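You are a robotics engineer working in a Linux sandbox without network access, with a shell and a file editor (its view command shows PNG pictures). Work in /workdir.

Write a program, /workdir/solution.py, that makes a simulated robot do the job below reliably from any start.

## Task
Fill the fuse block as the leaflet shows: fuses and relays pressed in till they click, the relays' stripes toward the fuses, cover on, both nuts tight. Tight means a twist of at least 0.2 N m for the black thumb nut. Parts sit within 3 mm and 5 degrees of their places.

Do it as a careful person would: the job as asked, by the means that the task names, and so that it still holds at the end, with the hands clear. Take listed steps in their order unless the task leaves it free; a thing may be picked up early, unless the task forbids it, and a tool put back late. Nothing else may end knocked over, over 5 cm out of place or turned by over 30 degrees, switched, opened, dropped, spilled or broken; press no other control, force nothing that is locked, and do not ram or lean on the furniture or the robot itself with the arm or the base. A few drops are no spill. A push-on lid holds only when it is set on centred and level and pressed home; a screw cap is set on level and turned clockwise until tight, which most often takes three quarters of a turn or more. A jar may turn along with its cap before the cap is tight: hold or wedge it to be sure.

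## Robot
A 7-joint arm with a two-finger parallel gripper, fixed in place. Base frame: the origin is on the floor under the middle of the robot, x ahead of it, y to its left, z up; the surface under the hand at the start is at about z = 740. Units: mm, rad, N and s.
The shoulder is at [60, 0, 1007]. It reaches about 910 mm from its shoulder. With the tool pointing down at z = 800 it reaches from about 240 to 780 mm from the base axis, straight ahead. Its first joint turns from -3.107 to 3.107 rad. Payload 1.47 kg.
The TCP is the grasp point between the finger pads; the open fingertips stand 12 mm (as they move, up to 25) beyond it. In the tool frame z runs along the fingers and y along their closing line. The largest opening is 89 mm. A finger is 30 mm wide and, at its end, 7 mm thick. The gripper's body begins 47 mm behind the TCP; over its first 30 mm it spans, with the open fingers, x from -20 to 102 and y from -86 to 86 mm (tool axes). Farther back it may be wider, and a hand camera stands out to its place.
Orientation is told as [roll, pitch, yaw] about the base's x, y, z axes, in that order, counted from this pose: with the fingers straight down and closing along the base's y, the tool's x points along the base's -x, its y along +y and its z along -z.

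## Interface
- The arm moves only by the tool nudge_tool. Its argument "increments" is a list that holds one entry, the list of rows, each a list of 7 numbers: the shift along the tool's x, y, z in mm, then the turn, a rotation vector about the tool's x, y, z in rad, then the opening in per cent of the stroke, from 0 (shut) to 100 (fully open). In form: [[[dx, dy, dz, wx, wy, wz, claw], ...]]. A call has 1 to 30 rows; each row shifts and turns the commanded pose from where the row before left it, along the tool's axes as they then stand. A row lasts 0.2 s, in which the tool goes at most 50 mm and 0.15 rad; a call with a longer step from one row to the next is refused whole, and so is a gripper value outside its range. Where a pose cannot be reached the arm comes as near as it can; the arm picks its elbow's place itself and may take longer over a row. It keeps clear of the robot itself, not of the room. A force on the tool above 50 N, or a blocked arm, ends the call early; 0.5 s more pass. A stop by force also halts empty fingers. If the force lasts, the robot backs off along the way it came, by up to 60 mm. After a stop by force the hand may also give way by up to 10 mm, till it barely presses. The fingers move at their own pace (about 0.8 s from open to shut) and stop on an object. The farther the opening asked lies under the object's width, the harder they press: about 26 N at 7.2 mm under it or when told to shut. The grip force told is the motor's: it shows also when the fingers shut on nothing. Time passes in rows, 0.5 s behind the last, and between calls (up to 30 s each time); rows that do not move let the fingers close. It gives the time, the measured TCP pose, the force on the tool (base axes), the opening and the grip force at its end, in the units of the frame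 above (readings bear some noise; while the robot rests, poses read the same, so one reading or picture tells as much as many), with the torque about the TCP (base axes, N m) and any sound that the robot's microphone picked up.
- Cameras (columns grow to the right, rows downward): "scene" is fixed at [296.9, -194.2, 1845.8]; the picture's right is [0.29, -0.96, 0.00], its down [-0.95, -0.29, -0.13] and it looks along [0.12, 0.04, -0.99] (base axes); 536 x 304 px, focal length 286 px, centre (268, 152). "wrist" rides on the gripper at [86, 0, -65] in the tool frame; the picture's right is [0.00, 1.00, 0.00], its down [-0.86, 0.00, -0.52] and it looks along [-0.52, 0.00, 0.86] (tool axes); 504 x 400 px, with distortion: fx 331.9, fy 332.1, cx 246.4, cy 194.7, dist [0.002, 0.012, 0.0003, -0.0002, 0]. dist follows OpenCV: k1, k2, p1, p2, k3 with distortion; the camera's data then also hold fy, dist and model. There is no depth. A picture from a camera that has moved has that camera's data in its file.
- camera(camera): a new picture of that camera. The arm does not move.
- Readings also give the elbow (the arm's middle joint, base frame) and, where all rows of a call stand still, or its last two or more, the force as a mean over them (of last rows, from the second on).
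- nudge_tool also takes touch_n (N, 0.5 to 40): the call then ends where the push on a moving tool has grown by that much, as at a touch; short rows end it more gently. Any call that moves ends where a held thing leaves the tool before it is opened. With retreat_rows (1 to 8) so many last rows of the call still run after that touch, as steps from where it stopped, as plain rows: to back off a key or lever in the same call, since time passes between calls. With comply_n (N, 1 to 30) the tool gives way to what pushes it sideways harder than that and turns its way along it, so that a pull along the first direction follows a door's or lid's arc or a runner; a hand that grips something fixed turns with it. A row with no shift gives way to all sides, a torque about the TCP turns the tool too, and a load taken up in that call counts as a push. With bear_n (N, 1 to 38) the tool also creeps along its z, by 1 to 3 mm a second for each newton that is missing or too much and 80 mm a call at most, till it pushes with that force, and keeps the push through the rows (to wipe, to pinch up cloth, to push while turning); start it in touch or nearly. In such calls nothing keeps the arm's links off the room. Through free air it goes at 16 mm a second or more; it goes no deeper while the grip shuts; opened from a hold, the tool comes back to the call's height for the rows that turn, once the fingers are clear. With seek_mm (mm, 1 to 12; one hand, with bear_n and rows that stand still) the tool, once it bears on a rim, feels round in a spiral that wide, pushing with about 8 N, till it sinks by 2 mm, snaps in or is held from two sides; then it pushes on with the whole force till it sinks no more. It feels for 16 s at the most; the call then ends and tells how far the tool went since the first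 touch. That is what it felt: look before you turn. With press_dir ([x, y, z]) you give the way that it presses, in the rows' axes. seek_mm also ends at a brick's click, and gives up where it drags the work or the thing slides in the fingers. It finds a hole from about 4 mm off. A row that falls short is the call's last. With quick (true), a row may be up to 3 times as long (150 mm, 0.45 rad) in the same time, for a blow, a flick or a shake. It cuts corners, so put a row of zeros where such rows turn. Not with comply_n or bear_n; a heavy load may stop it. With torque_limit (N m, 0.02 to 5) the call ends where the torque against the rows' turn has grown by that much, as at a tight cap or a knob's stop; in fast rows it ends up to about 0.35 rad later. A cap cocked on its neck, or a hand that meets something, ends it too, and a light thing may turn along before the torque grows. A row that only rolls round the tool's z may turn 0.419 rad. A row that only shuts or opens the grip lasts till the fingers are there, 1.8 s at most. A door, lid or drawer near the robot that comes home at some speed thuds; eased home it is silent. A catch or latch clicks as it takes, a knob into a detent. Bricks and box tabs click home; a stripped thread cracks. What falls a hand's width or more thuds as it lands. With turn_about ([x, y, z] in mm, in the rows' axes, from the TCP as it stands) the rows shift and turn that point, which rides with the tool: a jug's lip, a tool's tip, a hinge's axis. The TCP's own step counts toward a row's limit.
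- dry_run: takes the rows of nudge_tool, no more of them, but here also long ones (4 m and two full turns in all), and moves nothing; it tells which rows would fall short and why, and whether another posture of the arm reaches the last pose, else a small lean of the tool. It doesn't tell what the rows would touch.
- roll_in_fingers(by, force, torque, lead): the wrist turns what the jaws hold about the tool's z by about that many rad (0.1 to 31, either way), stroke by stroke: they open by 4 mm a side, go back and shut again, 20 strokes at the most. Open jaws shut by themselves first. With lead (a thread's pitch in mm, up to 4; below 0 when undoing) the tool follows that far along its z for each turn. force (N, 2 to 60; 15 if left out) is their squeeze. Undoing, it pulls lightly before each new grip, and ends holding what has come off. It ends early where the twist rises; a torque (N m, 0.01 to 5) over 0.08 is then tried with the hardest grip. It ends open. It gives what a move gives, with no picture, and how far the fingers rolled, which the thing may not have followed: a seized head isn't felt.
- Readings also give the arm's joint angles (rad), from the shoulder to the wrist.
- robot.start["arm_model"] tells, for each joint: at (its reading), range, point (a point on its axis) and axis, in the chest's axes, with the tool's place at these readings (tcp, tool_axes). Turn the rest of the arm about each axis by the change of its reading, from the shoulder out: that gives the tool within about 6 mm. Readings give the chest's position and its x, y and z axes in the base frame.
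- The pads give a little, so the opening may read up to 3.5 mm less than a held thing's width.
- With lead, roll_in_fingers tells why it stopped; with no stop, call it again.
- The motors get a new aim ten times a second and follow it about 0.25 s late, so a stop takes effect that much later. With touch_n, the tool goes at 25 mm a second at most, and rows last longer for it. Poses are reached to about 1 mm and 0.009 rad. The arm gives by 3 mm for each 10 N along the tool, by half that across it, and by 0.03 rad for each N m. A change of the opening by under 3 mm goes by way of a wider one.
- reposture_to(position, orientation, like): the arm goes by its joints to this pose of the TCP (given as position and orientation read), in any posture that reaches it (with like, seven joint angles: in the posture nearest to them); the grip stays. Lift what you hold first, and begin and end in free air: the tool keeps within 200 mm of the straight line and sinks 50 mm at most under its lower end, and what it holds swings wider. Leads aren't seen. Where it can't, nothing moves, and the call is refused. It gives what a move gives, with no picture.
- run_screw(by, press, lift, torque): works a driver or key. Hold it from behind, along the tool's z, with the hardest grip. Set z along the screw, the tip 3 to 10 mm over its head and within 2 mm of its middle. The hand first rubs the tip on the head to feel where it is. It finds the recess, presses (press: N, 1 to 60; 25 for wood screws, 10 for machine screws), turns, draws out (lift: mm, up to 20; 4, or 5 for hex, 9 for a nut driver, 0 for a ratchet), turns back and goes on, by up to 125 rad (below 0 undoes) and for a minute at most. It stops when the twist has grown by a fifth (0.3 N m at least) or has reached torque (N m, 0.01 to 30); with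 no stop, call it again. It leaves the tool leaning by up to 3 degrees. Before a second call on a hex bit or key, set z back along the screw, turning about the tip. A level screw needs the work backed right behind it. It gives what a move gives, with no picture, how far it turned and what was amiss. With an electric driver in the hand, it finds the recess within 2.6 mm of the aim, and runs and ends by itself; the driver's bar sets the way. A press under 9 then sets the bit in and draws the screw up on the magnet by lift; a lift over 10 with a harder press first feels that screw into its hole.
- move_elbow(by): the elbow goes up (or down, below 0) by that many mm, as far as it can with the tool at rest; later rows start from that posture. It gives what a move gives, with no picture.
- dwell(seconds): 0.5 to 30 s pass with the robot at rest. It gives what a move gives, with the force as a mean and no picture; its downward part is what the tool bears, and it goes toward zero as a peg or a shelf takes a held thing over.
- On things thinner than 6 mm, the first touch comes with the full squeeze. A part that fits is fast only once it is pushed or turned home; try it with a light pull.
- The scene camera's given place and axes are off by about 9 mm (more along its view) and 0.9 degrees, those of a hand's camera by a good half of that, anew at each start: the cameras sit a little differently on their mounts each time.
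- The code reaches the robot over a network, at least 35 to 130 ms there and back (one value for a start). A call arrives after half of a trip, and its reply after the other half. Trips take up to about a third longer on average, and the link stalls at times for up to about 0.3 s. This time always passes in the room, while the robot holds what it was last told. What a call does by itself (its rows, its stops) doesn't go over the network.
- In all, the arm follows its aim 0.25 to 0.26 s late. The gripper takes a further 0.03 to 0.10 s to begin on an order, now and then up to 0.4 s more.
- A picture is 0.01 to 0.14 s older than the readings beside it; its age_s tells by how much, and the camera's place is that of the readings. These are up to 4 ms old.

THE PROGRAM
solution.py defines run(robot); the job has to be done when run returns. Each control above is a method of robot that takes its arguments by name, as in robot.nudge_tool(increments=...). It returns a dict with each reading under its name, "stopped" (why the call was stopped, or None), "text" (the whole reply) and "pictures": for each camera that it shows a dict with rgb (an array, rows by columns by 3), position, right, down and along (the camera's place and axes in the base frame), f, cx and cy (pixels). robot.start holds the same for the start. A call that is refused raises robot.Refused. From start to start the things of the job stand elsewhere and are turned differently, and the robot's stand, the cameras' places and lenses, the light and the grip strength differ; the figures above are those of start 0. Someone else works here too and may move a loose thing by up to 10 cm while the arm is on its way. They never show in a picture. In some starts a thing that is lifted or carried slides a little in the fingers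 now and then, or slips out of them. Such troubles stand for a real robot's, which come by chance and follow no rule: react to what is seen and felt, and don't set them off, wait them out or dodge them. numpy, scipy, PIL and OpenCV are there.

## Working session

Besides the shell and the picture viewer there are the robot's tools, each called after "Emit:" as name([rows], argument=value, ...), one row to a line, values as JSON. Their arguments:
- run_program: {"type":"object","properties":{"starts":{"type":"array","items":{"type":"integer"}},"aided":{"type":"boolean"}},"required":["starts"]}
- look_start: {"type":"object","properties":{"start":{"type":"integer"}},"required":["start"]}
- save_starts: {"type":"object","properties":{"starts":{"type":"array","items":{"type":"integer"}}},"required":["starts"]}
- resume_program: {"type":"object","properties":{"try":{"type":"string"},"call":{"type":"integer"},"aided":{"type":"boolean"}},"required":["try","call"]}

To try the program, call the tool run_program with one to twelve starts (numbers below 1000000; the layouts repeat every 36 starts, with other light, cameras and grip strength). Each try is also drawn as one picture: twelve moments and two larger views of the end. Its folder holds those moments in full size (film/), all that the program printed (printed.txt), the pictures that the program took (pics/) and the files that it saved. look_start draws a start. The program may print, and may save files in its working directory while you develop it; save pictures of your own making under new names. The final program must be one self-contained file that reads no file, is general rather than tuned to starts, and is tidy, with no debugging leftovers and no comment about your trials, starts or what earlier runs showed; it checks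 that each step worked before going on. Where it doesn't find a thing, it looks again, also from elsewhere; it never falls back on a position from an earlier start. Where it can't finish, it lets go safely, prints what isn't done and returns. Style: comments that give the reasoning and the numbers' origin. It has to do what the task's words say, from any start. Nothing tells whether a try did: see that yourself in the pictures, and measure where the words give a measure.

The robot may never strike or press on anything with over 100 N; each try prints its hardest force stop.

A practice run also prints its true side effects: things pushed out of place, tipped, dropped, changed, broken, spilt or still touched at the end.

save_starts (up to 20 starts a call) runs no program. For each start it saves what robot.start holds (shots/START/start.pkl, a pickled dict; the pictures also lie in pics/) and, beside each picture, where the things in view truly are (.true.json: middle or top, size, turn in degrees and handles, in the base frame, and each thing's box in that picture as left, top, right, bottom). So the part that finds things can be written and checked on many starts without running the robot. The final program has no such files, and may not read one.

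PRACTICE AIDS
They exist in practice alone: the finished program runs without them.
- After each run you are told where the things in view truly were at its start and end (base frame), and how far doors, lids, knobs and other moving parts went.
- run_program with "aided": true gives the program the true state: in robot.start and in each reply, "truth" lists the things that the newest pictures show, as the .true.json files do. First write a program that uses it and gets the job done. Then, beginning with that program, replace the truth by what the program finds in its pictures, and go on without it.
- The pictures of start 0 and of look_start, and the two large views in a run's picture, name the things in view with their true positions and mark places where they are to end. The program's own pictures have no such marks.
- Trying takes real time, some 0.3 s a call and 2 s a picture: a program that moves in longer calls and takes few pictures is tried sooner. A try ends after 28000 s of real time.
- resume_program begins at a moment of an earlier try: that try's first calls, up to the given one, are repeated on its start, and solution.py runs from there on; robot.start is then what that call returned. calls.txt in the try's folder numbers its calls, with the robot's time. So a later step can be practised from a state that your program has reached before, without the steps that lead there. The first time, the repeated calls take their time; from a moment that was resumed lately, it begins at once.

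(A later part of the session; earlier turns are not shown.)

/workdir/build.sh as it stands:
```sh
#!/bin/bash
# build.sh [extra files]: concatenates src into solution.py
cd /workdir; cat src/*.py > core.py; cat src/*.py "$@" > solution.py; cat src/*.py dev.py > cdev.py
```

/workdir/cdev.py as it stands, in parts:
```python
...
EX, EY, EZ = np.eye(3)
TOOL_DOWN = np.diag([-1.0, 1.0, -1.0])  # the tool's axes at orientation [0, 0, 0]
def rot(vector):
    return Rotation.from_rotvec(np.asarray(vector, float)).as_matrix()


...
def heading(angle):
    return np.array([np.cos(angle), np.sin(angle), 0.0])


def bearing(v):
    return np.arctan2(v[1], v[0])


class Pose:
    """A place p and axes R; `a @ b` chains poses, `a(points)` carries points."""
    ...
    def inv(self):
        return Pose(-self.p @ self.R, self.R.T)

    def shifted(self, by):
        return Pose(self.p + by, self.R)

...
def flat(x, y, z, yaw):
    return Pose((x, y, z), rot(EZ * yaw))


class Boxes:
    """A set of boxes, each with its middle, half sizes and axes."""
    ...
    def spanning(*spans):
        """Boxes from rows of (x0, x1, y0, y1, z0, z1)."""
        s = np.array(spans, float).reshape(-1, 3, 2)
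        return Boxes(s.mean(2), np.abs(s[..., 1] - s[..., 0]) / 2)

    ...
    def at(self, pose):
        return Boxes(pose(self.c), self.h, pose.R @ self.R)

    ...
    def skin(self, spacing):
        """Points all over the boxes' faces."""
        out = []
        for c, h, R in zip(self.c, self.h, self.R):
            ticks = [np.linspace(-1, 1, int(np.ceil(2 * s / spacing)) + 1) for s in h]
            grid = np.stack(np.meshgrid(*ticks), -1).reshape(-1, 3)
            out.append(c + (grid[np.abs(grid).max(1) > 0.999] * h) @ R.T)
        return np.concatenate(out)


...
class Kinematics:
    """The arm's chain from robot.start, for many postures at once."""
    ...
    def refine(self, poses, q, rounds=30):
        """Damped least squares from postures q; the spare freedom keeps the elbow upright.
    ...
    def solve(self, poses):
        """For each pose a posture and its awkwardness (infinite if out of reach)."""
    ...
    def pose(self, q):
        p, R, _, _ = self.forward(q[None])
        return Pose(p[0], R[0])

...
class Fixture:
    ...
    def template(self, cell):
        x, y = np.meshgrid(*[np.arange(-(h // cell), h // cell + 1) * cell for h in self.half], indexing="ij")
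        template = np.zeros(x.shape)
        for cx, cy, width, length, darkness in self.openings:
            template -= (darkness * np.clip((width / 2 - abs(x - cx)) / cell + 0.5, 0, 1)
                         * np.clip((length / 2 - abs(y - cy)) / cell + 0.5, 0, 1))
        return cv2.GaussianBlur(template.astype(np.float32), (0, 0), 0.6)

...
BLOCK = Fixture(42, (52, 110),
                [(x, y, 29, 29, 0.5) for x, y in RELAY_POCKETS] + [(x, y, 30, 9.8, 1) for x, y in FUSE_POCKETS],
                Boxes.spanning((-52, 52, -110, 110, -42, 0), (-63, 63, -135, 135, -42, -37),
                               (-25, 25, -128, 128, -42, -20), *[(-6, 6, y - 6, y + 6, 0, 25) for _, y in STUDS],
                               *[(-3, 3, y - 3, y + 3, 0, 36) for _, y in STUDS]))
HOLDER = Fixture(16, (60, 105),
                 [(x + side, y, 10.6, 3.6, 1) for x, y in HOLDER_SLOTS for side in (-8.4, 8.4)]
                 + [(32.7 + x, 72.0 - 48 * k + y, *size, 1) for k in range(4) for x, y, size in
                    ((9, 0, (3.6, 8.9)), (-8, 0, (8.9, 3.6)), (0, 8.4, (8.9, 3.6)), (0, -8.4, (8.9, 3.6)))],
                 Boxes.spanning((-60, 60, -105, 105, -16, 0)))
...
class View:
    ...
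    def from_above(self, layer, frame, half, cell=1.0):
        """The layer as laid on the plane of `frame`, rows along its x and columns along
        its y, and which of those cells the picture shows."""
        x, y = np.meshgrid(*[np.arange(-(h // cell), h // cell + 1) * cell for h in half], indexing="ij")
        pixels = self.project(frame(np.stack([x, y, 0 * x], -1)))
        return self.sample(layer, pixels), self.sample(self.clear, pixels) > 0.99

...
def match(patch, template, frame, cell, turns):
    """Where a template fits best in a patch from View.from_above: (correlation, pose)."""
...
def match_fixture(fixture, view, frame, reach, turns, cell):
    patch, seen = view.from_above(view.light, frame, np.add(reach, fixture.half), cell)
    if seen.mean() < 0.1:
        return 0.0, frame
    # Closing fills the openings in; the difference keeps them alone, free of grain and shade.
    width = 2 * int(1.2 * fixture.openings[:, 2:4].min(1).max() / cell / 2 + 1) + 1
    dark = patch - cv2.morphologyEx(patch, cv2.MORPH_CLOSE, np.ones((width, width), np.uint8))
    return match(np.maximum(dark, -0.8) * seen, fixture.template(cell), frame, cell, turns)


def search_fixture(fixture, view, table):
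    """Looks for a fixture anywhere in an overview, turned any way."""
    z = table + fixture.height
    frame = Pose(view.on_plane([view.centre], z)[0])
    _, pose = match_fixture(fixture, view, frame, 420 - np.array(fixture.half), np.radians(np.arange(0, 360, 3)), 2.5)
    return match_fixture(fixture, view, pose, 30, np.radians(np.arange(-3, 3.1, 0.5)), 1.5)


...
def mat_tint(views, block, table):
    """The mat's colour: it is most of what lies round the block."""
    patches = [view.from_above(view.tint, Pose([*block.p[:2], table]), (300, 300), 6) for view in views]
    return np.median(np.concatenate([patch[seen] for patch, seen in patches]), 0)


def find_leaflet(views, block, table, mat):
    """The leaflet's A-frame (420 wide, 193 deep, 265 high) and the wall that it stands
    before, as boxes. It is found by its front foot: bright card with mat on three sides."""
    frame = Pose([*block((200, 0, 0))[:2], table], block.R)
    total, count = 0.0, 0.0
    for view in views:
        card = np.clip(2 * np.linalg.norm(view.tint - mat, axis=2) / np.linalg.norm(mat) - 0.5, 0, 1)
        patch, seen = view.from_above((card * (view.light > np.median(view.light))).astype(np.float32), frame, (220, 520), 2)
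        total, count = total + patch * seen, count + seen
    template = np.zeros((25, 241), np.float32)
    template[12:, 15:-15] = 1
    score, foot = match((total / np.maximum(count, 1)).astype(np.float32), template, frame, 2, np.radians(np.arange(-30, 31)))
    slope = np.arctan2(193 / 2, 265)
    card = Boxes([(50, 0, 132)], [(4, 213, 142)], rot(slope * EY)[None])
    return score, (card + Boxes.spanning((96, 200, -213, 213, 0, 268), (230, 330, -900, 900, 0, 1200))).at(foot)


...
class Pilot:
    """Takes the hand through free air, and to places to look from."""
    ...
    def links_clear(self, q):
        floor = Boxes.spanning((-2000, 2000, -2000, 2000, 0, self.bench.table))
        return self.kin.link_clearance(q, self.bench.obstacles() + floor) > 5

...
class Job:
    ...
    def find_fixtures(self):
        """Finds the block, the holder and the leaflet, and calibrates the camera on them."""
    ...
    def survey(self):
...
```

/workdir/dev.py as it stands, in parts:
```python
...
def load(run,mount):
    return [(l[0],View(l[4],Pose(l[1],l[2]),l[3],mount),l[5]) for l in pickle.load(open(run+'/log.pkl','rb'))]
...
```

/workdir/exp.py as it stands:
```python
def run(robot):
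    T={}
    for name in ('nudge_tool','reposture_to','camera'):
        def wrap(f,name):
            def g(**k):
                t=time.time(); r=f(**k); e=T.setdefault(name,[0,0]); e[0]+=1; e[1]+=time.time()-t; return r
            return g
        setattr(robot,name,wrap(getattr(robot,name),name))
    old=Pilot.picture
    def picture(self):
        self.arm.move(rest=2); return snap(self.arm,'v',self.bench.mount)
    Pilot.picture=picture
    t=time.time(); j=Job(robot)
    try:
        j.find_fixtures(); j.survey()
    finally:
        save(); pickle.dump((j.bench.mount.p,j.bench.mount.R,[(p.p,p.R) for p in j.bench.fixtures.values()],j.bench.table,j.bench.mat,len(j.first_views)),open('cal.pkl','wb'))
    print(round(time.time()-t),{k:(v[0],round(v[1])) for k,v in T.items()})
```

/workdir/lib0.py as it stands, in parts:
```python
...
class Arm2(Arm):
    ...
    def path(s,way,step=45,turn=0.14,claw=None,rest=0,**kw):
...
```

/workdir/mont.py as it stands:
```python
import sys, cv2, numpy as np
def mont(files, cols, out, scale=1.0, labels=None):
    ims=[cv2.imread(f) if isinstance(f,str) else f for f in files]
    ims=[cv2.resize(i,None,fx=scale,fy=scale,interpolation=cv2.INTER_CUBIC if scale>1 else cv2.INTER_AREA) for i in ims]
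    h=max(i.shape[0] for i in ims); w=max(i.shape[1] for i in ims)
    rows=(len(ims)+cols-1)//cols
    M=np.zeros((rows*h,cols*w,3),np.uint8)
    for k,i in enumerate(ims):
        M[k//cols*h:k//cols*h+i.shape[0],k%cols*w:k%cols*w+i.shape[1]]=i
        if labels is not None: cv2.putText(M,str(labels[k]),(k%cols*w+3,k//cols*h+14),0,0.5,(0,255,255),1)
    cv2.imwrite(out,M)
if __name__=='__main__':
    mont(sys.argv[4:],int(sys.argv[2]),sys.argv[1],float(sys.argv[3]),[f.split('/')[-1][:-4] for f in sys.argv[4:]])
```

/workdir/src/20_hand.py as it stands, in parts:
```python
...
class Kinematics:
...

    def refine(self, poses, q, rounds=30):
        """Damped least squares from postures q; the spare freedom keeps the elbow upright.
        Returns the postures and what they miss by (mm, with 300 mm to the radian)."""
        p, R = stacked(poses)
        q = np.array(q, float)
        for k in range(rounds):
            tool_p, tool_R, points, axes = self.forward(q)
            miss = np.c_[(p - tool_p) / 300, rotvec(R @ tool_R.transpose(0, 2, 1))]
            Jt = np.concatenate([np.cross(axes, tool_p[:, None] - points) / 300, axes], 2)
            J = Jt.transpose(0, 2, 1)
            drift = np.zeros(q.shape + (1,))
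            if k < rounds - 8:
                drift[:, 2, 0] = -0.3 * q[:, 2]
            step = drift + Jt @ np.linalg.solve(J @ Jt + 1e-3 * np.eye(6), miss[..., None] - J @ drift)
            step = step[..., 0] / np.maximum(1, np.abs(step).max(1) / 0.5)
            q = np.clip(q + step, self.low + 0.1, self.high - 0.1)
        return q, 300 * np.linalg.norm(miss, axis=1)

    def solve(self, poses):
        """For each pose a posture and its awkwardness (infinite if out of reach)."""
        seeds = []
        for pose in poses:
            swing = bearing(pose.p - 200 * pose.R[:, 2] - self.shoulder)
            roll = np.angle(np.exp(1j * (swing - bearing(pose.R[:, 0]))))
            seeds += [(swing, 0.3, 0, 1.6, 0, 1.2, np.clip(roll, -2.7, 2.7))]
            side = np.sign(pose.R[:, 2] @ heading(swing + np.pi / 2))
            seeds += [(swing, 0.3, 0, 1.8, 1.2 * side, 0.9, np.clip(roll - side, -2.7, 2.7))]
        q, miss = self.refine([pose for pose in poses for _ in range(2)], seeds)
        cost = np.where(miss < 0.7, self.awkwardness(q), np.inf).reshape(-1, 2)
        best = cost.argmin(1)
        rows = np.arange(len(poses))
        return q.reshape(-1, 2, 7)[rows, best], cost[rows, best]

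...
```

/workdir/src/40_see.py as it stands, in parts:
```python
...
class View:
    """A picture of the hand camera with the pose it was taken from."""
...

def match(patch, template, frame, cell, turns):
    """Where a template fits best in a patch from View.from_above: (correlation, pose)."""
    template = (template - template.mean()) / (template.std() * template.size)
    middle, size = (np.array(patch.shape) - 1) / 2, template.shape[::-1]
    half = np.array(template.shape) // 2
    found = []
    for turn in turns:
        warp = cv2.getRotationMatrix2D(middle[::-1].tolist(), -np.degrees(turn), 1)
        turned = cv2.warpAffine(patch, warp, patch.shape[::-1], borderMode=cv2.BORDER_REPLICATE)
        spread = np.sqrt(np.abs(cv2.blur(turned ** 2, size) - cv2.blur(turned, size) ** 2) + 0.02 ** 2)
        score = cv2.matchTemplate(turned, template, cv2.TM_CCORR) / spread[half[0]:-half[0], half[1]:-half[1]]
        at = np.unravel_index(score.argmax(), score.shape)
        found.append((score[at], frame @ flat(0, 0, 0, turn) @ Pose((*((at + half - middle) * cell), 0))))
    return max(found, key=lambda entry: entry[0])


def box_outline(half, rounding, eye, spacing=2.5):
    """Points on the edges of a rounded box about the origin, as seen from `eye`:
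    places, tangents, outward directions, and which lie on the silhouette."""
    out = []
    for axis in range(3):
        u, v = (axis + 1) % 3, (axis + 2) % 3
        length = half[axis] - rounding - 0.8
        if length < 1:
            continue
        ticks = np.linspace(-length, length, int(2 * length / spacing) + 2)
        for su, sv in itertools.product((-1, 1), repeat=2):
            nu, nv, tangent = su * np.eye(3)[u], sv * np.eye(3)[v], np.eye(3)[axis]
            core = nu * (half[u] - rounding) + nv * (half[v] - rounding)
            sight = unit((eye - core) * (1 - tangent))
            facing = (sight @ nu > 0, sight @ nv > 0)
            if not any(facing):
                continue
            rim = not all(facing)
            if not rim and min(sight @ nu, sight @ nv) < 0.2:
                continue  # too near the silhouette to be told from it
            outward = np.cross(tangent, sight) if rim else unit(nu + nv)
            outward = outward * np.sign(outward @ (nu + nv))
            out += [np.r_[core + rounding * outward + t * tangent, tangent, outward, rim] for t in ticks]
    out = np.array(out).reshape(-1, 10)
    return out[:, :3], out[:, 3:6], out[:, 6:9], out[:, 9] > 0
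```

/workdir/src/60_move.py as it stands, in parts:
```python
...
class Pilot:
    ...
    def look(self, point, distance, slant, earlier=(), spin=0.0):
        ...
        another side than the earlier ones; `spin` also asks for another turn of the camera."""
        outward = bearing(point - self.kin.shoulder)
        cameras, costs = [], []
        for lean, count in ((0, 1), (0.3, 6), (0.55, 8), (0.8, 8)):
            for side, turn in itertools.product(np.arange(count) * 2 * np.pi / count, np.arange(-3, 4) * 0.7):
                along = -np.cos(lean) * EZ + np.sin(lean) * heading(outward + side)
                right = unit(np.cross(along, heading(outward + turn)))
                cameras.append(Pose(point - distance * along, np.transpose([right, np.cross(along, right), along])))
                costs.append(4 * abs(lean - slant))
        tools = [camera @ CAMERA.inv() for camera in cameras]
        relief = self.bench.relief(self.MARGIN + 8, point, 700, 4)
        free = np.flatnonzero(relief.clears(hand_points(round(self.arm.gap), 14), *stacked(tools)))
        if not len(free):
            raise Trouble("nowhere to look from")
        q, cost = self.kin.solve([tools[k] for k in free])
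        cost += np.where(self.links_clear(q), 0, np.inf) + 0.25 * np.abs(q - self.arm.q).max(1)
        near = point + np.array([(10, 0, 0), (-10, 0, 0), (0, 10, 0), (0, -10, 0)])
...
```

```bash
cd /workdir && python3 - <<'E'
s=open('src/10_base.py').read()
s=s.replace('''        """Points all over the boxes' faces."""
        out = []''','''        """Points all over the boxes' faces."""
        out = [np.zeros((0, 3))]''')
open('src/10_base.py','w').write(s)
E
cat > fake.py <<'E'
# kinematic stand-in for smoke tests
import pickle, numpy as np
class Fake:
    class Refused(Exception): pass
    def __init__(s,k,m):
        s.m=m; s.start=pickle.load(open(f'/workdir/shots/{k}/start.pkl','rb')); s.kin=m.Kinematics(s.start)
        s.q=np.array(s.start['joint angles']); s.pose=s.kin.pose(s.q); s.gap=89.; s.n=0; s.pics=0; s.width=0
    def reply(s):
        m=s.m; s.n+=1
        return {'position':s.pose.p,'orientation':m.Rotation.from_matrix(s.pose.R@m.TOOL_DOWN).as_euler('xyz'),'joint angles':s.q,'finger_gap':s.gap,'finger_force':0,'wrist_force':[0,0,0],'moment':[0,0,0],'stopped':None,'text':''}
    def nudge_tool(s,increments,**o):
        assert len(increments[0])<=30
        for r in increments[0]:
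            assert np.linalg.norm(r[:3])<=50 and np.linalg.norm(r[3:6])<=.15
            s.pose=s.pose@s.m.Pose(r[:3],s.m.rot(r[3:6])); s.gap=max(s.width,r[6]*.89)
        q,e=s.kin.refine([s.pose],[s.q]); s.q=q[0]
        if e[0]>1: print('SHORT',e)
        return s.reply()
    def reposture_to(s,position,orientation,like):
        s.q=np.array(like); s.pose=s.kin.pose(s.q); return s.reply()
    def camera(s,camera):
        s.pics+=1; c=s.pose@s.m.CAMERA; P=dict(s.start['pictures']['wrist']); P.update(position=c.p,right=c.R[:,0],down=c.R[:,1],along=c.R[:,2])
        return dict(s.reply(),pictures={'wrist':P})
E
./build.sh dev.py exp.py; cat > tmp/v.py <<'E'
import sys,glob; sys.path.insert(0,'/workdir')
import cdev as m
from cdev import *
from fake import Fake
for k,b,h in ((0,flat(570,-119,782,0),flat(552,-389,756,0)),(2,flat(518,426,782,.785),flat(695,223,756,.785)),(14,flat(570,-270,782,0),flat(552,-540,756,0))):
    m.search_fixture=lambda f,v,t:(1,b if f is BLOCK else h)
    m.calibrate=lambda v,p:(Pose(),p,740,0)
    m.find_leaflet=lambda *a:(1,(Boxes([(50, 0, 132)], [(4, 213, 142)], rot(.35 * EY)[None])+Boxes.spanning((96, 200, -213, 213, 0, 268), (230, 330, -900, 900, 0, 1200))).at(b@Pose([180,15,-42])))
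    r=Fake(k,m); j=Job(r); t=time.time(); j.find_fixtures(); print(r.n,r.pics,time.time()-t); vs=j.survey(); print(r.n,r.pics,time.time()-t)
    if k==0:
        for v in j.first_views[3:]+vs: print(v.tool.p,v.camera.R[:,2],np.degrees(bearing(v.tool.R[:,0])).round(),np.degrees(np.arccos(-v.tool.R[2,2])).round())
E
python3 tmp/v.py
```

```text
Traceback (most recent call last):
  File "/workdir/tmp/v.py", line 9, in <module>
    r=Fake(k,m); j=Job(r); t=time.time(); j.find_fixtures(); print(r.n,r.pics,time.time()-t); vs=j.survey(); print(r.n,r.pics,time.time()-t)
                                          ~~~~~~~~~~~~~~~^^
  File "/workdir/cdev.py", line 817, in find_fixtures
    search(*sweep.pop(0))
    ~~~~~~^^^^^^^^^^^^^^^
  File "/workdir/cdev.py", line 810, in search
    views.append(self.overview(way, lean))
                 ~~~~~~~~~~~~~^^^^^^^^^^^
  File "/workdir/cdev.py", line 801, in overview
    self.pilot.go(tool)
    ~~~~~~~~~~~~~^^^^^^
  File "/workdir/cdev.py", line 737, in go
    raise Trouble("no free way there")
cdev.Trouble: no free way there
```

```bash
cd /workdir && cat > tmp/w.py <<'E'
import sys,glob; sys.path.insert(0,'/workdir')
import cdev as m
from cdev import *
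from fake import Fake
r=Fake(0,m); j=Job(r); kin=j.arm.kin
tool = Pose(kin.shoulder + 390 * heading(-.2) + 140 * EZ, rot((-.2 + np.pi) * EZ) @ rot(.75 * EY) @ TOOL_DOWN)
q,c=kin.solve([tool]); print(q,c,j.pilot.links_clear(q),j.pilot.links_clear(j.arm.q[None]))
L=Pilot.LIFTS
print(kin.refine([j.arm.pose.shifted(h*EZ) for h in L],[j.arm.q]*7))
E
python3 tmp/w.py
```

```text
[[-0.2  -0.84 -0.    2.54  0.    0.7  -0.  ]] [0.] [ True] [ True]
(array([[ 0.34, -0.26, -0.25,  2.13, -0.07,  1.27, -2.95],
       [ 0.35, -0.27, -0.25,  2.07, -0.07,  1.33, -2.95],
       [ 0.35, -0.27, -0.26,  2.  , -0.07,  1.4 , -2.95],
       [ 0.36, -0.26, -0.26,  1.9 , -0.07,  1.49, -2.95],
       [ 0.36, -0.24, -0.26,  1.78, -0.06,  1.59, -2.95],
       [ 0.34, -0.18, -0.25,  1.58, -0.04,  1.73, -2.95],
       [ 0.24, -0.06, -0.17,  1.27, -0.01,  1.93, -2.95]]), array([21.62, 21.23, 21.08, 21.48, 22.93, 27.38, 36.31]))
```

```bash
cd /workdir && python3 - <<'E'
s=open('src/20_hand.py').read()
s=s.replace('''    def refine(self, poses, q, rounds=30):
        """Damped least squares from postures q; the spare freedom keeps the elbow upright.
''','''    def refine(self, poses, q, rounds=12, righting=0):
        """Damped least squares from postures q; in the first rounds the spare freedom may right the elbow.
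''').replace("if k < rounds - 8:","if k < righting:").replace("for _ in range(2)], seeds)","for _ in range(2)], seeds, 30, 22)")
open('src/20_hand.py','w').write(s)
E
./build.sh dev.py exp.py; python3 tmp/v.py
```

```text
calibrated 1 [0. 0. 0.] [0. 0. 0.] 740 0
46 13 1.3688023090362549
76 23 2.4574568271636963
[ 523.92 -173.65  931.48] [ 0.12  0.51 -0.85] -58.0 27.0
[570.12 -83.61 914.2 ] [-0.12 -0.51 -0.85] 67.0 6.0
[ 654.58 -138.74  923.06] [-0.7   0.16 -0.7 ] -13.0 15.0
[ 533.81 -127.68  913.69] [ 0.44  0.28 -0.85] -134.0 9.0
[602.82 -45.57 926.84] [-0.2  -0.22 -0.96] -83.0 45.0
[ 514.66 -423.44  913.77] [ 0.32  0.41 -0.85] -119.0 6.0
[ 556.32 -331.2   879.91] [-0.32 -0.41 -0.85] 7.0 27.0
[ 527.75 -302.6   895.22] [ 0.08 -0.71 -0.7 ] 79.0 19.0
[ 578.53 -409.98  888.61] [-0.41  0.32 -0.85] -38.0 0.0
[ 551.18 -343.88  915.5 ] [ 0.23 -0.18 -0.96] -165.0 27.0
[ 430.12 -532.74  984.88] [-0.  0. -1.] -139.0 31.0
[ 438.64 -328.82  984.88] [ 0. -0. -1.] -165.0 31.0
[430.44 -93.11 984.88] [ 0.  0. -1.] -140.0 31.0
[409.51 139.81 984.88] [ 0.  0. -1.] -104.0 31.0
[393.57 320.44 984.88] [ 0.  0. -1.] -81.0 31.0
[637.14 313.78 984.88] [ 0.  0. -1.] -55.0 31.0
[646.76 138.7  984.88] [ 0.  0. -1.] -71.0 31.0
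[661.   -79.05 984.88] [-0. -0. -1.] -91.0 31.0
[ 646.06 -301.55  984.88] [ 0.  0. -1.] -70.0 31.0
[ 630.76 -531.76  984.88] [-0.  0. -1.] -43.0 31.0
calibrated 1 [0. 0. 0.] [0. 0. 0.] 740 0
45 13 1.273104190826416
76 23 2.4142212867736816
calibrated 1 [0. 0. 0.] [0. 0. 0.] 740 0
47 13 1.2285804748535156
78 23 2.2224678993225098
```

```bash
cd /workdir && sed -i 's/costs.append(4 \* abs(lean - slant))/costs.append(4 * abs(lean - slant) + 0.3 * abs(turn))/' src/60_move.py && ./build.sh dev.py exp.py
```

```text
(no output)
```

Emit:
run_program(starts=[0,2], aided=true)

```text
start 0: the program crashed; ended at 12 s after 11 calls; force stops 0; side effects: none; picture: runs/017_start0/film.png
truly, at the start (base frame, mm): clear cover middle [622.0, 191.0, 763.0], turned -58.0 degrees; black relay middle [367.0, -161.0, 760.0], turned -112.0 degrees; blue relay middle [440.0, -515.0, 754.0], turned -49.0 degrees; black relay middle [421.0, -327.0, 754.0], turned -92.0 degrees; white relay middle [374.0, -296.0, 760.0], turned 109.0 degrees; green blade fuse middle [673.0, -154.0, 744.0], turned 65.0 degrees; yellow blade fuse middle [350.0, -357.0, 744.0], turned 171.0 degrees; red blade fuse middle [717.0, -352.0, 744.0], turned -82.0 degrees; orange blade fuse middle [735.0, -297.0, 744.0], turned 24.0 degrees; blue blade fuse middle [471.0, -268.0, 744.0], turned 32.0 degrees; yellow blade fuse middle [673.0, -454.0, 744.0], turned 86.0 degrees; orange blade fuse middle [496.0, -172.0, 749.0], turned 0.0 degrees; green blade fuse middle [661.0, -228.0, 744.0], turned 147.0 degrees; black thumb nut middle [402.0, -81.0, 747.0], turned -126.0 degrees; black thumb nut middle [397.0, 77.0, 747.0], turned -104.0 degrees; leaflet middle [851.0, -21.0,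 873.0], turned -87.0 degrees
truly, at the end (base frame, mm): clear cover middle [622.0, 191.0, 763.0], turned -58.0 degrees; black relay middle [367.0, -161.0, 760.0], turned -112.0 degrees; blue relay middle [440.0, -515.0, 754.0], turned -49.0 degrees; black relay middle [421.0, -327.0, 754.0], turned -92.0 degrees; white relay middle [374.0, -296.0, 760.0], turned 109.0 degrees; green blade fuse middle [673.0, -154.0, 744.0], turned 65.0 degrees; yellow blade fuse middle [350.0, -357.0, 744.0], turned 171.0 degrees; red blade fuse middle [717.0, -352.0, 744.0], turned -82.0 degrees; orange blade fuse middle [735.0, -297.0, 744.0], turned 24.0 degrees; blue blade fuse middle [471.0, -268.0, 744.0], turned 32.0 degrees; yellow blade fuse middle [673.0, -454.0, 744.0], turned 86.0 degrees; orange blade fuse middle [496.0, -172.0, 749.0], turned 0.0 degrees; green blade fuse middle [661.0, -228.0, 744.0], turned 147.0 degrees; black thumb nut middle [402.0, -81.0, 747.0], turned -126.0 degrees; black thumb nut middle [397.0, 77.0, 747.0], turned -104.0 degrees
Traceback (most recent call last):
  File "solution.py", line 938, in run
    j.find_fixtures(); j.survey()
    ~~~~~~~~~~~~~~~^^
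  File "solution.py", line 837, in find_fixtures
    own.append(self.pilot.look(pose.p + EZ, distance, slant, own, spin=2.5))
               ~~~~~~~~~~~~~~~^^^^^^^^^^^^^^^^^^^^^^^^^^^^^^^^^^^^^^^^^^^^^
  File "solution.py", line 786, in look
    raise Trouble("nowhere to look from")
<run_path>.Trouble: nowhere to look from

During handling of the above exception, another exception occurred:

Traceback (most recent call last):
  File "solution.py", line 940, in run
    save(); pickle.dump((j.bench.mount.p,j.bench.mount.R,[(p.p,p.R) for p in j.bench.fixtures.values()],j.bench.table,j.bench.mat,len(j.first_views)),open('cal.pkl','wb'))
                                                                                                                                      ^^^^^^^^^^^^^
AttributeError: 'Job' object has no attribute 'first_views'

start 2: the program ran to its end; ended at 101 s after 91 calls; force stops 0; side effects: none; picture: runs/017_start2/film.png
truly, at the start (base frame, mm): clear cover middle [359.0, 661.0, 763.0], turned -50.0 degrees; black relay middle [516.0, 153.0, 760.0], turned 110.0 degrees; blue relay middle [861.0, 353.0, 760.0], turned -1.0 degrees; black relay middle [622.0, 78.0, 760.0], turned 11.0 degrees; white relay middle [627.0, 481.0, 760.0], turned 101.0 degrees; green blade fuse middle [494.0, 258.0, 744.0], turned 109.0 degrees; yellow blade fuse middle [660.0, 360.0, 751.0], turned 135.0 degrees; red blade fuse middle [565.0, 278.0, 749.0], turned -158.0 degrees; orange blade fuse middle [653.0, 223.0, 762.0], turned 134.0 degrees; blue blade fuse middle [445.0, 131.0, 744.0], turned 139.0 degrees; yellow blade fuse middle [771.0, 349.0, 744.0], turned -67.0 degrees; orange blade fuse middle [567.0, 239.0, 744.0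], turned -146.0 degrees; green blade fuse middle [613.0, 152.0, 744.0], turned 152.0 degrees; black thumb nut middle [428.0, 335.0, 747.0], turned -17.0 degrees; black thumb nut middle [241.0, 626.0, 747.0], turned -122.0 degrees
truly, at the end (base frame, mm): clear cover middle [359.0, 661.0, 763.0], turned -50.0 degrees; black relay middle [516.0, 153.0, 760.0], turned 110.0 degrees; blue relay middle [861.0, 353.0, 760.0], turned -1.0 degrees; white relay middle [627.0, 481.0, 760.0], turned 101.0 degrees; green blade fuse middle [494.0, 258.0, 744.0], turned 109.0 degrees; yellow blade fuse middle [660.0, 360.0, 751.0], turned 135.0 degrees; red blade fuse middle [565.0, 278.0, 749.0], turned -158.0 degrees; blue blade fuse middle [445.0, 131.0, 744.0], turned 139.0 degrees; yellow blade fuse middle [771.0, 349.0, 744.0], turned -67.0 degrees; orange blade fuse middle [567.0, 239.0, 744.0], turned -146.0 degrees; green blade fuse middle [613.0, 152.0, 744.0], turned 152.0 degrees; black thumb nut middle [428.0, 335.0, 747.0], turned -17.0 degrees; black thumb nut middle [241.0, 626.0, 747.0], turned -122.0 degrees; magnifying glass middle [1053.0, 361.0, 749.0], turned -33.0 degrees
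calibrated 0.96945626 [ 4.48 -1.36 -1.25] [ 0.77 -0.52 -1.45] 740.458794792193 0.15267842116349156
47 {'reposture_to': (38, 21), 'nudge_tool': (29, 9), 'camera': (24, 12)}
```

```bash
cd /workdir && cat > tmp/w.py <<'E'
import sys,glob; sys.path.insert(0,'/workdir')
from cdev import *
from mont import mont
vs=[v for n,v,_ in load('runs/017_start0',Pose())]
for v in vs:
    for f in (BLOCK,HOLDER):
        s,p=search_fixture(f,v,740); print(round(float(s),2),p.p[:2].round(),np.degrees(bearing(p.R[:,0])).round(1))
s,b=max((search_fixture(BLOCK,v,740) for v in vs),key=lambda e:e[0])
m=mat_tint(vs,b,740); s,B=find_leaflet(vs,b,740,m); print(m,s,b.inv()(B.c[0]),np.degrees(bearing(B.R[1][:,0])))
mont([v.rgb[...,::-1] for v in vs],3,'tmp/a.png',.8)
E
python3 tmp/w.py
```

```text
0.69 [ 516. -120.] -179.5
0.9 [ 554. -393.] 0.0
0.57 [516. -61.] 179.5
0.21 [ 577. -136.] -4.5
0.5 [ 570. -120.] 0.0
0.9 [ 554. -391.] 0.0
[-0.26  0.01] 0.28338897 [176.35 168.16  90.  ] 156.49999999999997
```

View /workdir/tmp/a.png

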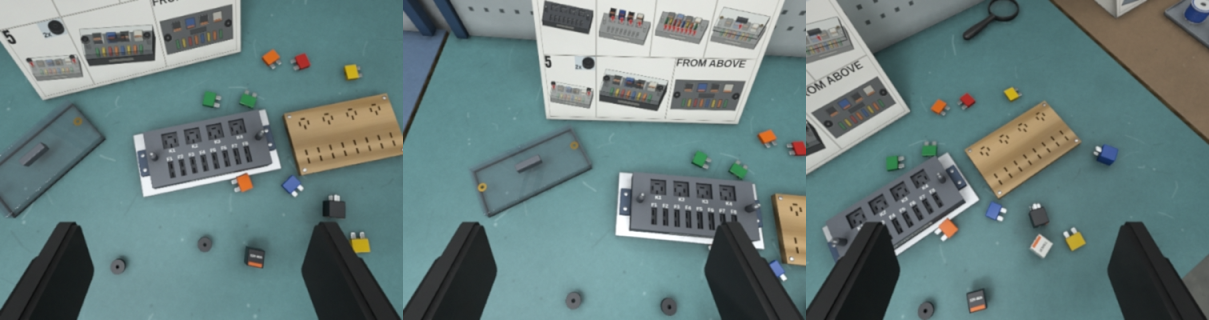

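```bash
cd /workdir && cat > tmp/w.py <<'E'
import sys,glob; sys.path.insert(0,'/workdir')
from cdev import *
from mont import mont
S=[('runs/017_start0',0,(570,-119,0)),('runs/017_start0',1,(570,-119,0)),('runs/015_start14',1,(570,-266,0)),('runs/015_start2',2,(518,426,.785)),('runs/015_start35',0,(570,-117,0)),('runs/015_start7',1,(497,-449,-.785))]
K=lambda n:np.ones((n,n),np.uint8)
feats={'raw':lambda p:p,'open':lambda p:cv2.morphologyEx(p,cv2.MORPH_OPEN,K(3)),
 'close':lambda p:np.maximum(p-cv2.morphologyEx(p,cv2.MORPH_CLOSE,K(15)),-.8),
 'oc':lambda p:np.clip(p-cv2.morphologyEx(cv2.morphologyEx(p,cv2.MORPH_OPEN,K(4)),cv2.MORPH_CLOSE,K(15)),-.8,0)}
ims=[]
for r,k,(x,y,yaw) in S:
    v=load(r,Pose())[k][1]; o=[]
    for n,f in feats.items():
        fr=flat(x,y,782,yaw); p,seen=v.from_above(v.light,fr,(300,300),2.5); p=np.where(seen,p,np.median(p[seen])).astype(np.float32); F=f(p)
        a=match(F,BLOCK.template(2.5),fr,2.5,np.radians([-1.5,0,1.5]))[0]; b=match(F,BLOCK.template(2.5),fr,2.5,np.radians(np.arange(12,350,3)))[0]
        o+=[n,round(float(a),2),round(float(b),2)]
        ims.append(cv2.cvtColor(cv2.normalize(F[90:150,70:170],None,0,255,cv2.NORM_MINMAX).astype(np.uint8),8))
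    print(*o)
mont(ims[:8],4,'tmp/a.png',3)
E
python3 tmp/w.py
```

```text
raw 0.77 0.6 open 0.8 0.61 close 0.67 0.66 oc 0.82 0.68
raw 0.63 0.53 open 0.65 0.54 close 0.53 0.55 oc 0.68 0.57
raw 0.81 0.56 open 0.84 0.58 close 0.75 0.61 oc 0.79 0.55
raw 0.78 0.53 open 0.81 0.54 close 0.66 0.48 oc 0.82 0.55
raw 0.77 0.61 open 0.81 0.63 close 0.67 0.62 oc 0.84 0.66
raw 0.81 0.56 open 0.85 0.58 close 0.68 0.59 oc 0.82 0.56
```

```bash
cd /workdir && python3 - <<'E'
s=open('src/40_see.py').read()
a=s.index('def match('); b=s.index('def box_outline(')
s=s[:a]+'''def correlation(patch, template):
    """Normalised correlation; the floor under the spread keeps blank areas from matching."""
    even = np.full(template.shape, 1 / template.size, np.float32)
    mean, square, product = (cv2.matchTemplate(a, b, cv2.TM_CCORR) for a, b in (
        (patch, even), (patch ** 2, even), (patch, even * (template - template.mean()) / template.std())))
    return product / np.sqrt(np.abs(square - mean ** 2) + 0.02 ** 2)


def match(patch, template, frame, cell, turns, halves=False):
    """Where a template fits best in a patch from View.from_above: (correlation, pose).
    With `halves` the worse half counts, so that one row of openings alone is no match."""
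    patch, template = (patch - np.median(patch)).astype(np.float32), template.astype(np.float32)
    middle, half = (np.array(patch.shape) - 1) / 2, np.array(template.shape) // 2
    found = []
    for turn in turns:
        warp = cv2.getRotationMatrix2D(middle[::-1].tolist(), -np.degrees(turn), 1)
        turned = cv2.warpAffine(patch, warp, patch.shape[::-1], borderMode=cv2.BORDER_REPLICATE)
        if halves:
            cut = half[0]
            score = np.minimum(correlation(turned[:-cut - 1], template[:cut]), correlation(turned[cut:], template[cut:]))
        else:
            score = correlation(turned, template)
        at = np.unravel_index(score.argmax(), score.shape)
        found.append((score[at], frame @ flat(0, 0, 0, turn) @ Pose((*((at + half - middle) * cell), 0))))
    return max(found, key=lambda entry: entry[0])


'''+s[b:]
open('src/40_see.py','w').write(s)
s=open('src/50_fix.py').read()
a=s.index('    # Closing fills'); b=s.index('def search_fixture')
s=s[:a]+'''    patch = np.where(seen, patch, np.median(patch[seen]))
    # Opening wipes out the white lettering, closing then fills the openings in:
    # the difference keeps them alone, free of grain and shade.
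    letters, widest = (np.ones((2 * int(size / cell / 2) + 1,) * 2, np.uint8)
                       for size in (6, fixture.openings[:, 2:4].min(1).max() + 8))
    face = cv2.morphologyEx(cv2.morphologyEx(patch, cv2.MORPH_OPEN, letters), cv2.MORPH_CLOSE, widest)
    return match(np.clip(patch - face, -0.8, 0), fixture.template(cell), frame, cell, turns, halves=True)


'''+s[b:]
s=s.replace("(total / np.maximum(count, 1)).astype(np.float32)","total / np.maximum(count, 1)")
open('src/50_fix.py','w').write(s)
E
./build.sh dev.py exp.py; cat > tmp/w.py <<'E'
import sys,glob; sys.path.insert(0,'/workdir')
from cdev import *
for r in sorted(glob.glob('runs/01[57]*')):
    for n,v,_ in load(r,Pose())[:4]:
        t=time.time(); o=[]
        for f in (BLOCK,HOLDER):
            s,p=search_fixture(f,v,740); o+=[round(float(s),2),p.p[:2].round(),np.degrees(bearing(p.R[:,0])).round(1)]
        print(r,*o,round(time.time()-t,1))
E
python3 tmp/w.py
```

```text
runs/015_start14 0.83 [ 566. -270.] -1.0 0.16 [ 572. -280.] 177.5 1.0
runs/015_start14 0.8 [ 572. -264.] 0.5 0.84 [ 552. -536.] 0.0 1.0
runs/015_start14 0.32 [546. 613.] 90.0 0.17 [552. 627.] 174.5 1.0
runs/015_start2 0.3 [627. 144.] -38.0 0.88 [700. 225.] 44.5 0.9
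runs/015_start2 0.3 [ 257. -185.] -48.0 0.14 [ 241. -176.] -48.0 0.9
runs/015_start2 0.79 [518. 426.] 45.5 0.91 [695. 223.] 45.5 1.0
runs/015_start35 0.86 [ 570. -117.] 0.5 0.42 [ 552. -291.] 1.0 1.0
runs/015_start35 0.78 [ 575. -111.] -0.5 0.91 [ 557. -385.] 0.0 1.0
runs/015_start35 0.32 [608. 214.] 173.0 0.16 [459. 180.] 9.5 1.0
runs/015_start7 0.34 [ 666. -194.] 136.0 0.17 [ 583. -224.] 136.0 1.0
runs/015_start7 0.79 [ 498. -450.] -44.5 0.67 [ 327. -595.] -45.0 1.0
runs/015_start7 0.29 [256. 188.] 45.0 0.1 [393.  30.] 48.0 0.9
runs/017_start0 0.82 [ 571. -120.] -0.5 0.89 [ 554. -393.] 0.0 1.0
runs/017_start0 0.69 [ 570. -121.] -0.5 0.2 [ 576. -137.] -2.0 0.9
runs/017_start0 0.6 [ 570. -120.] 0.0 0.9 [ 554. -391.] 0.0 0.9
runs/017_start2 0.31 [627. 136.] -40.0 0.69 [699. 224.] 45.5 0.9
runs/017_start2 0.79 [518. 428.] 44.5 0.88 [697. 224.] 45.0 0.9
runs/017_start2 0.79 [519. 425.] 46.0 0.2 [310. 588.] -138.5 0.9
runs/017_start2 0.77 [520. 427.] 45.5 0.89 [697. 224.] 45.5 0.9
```

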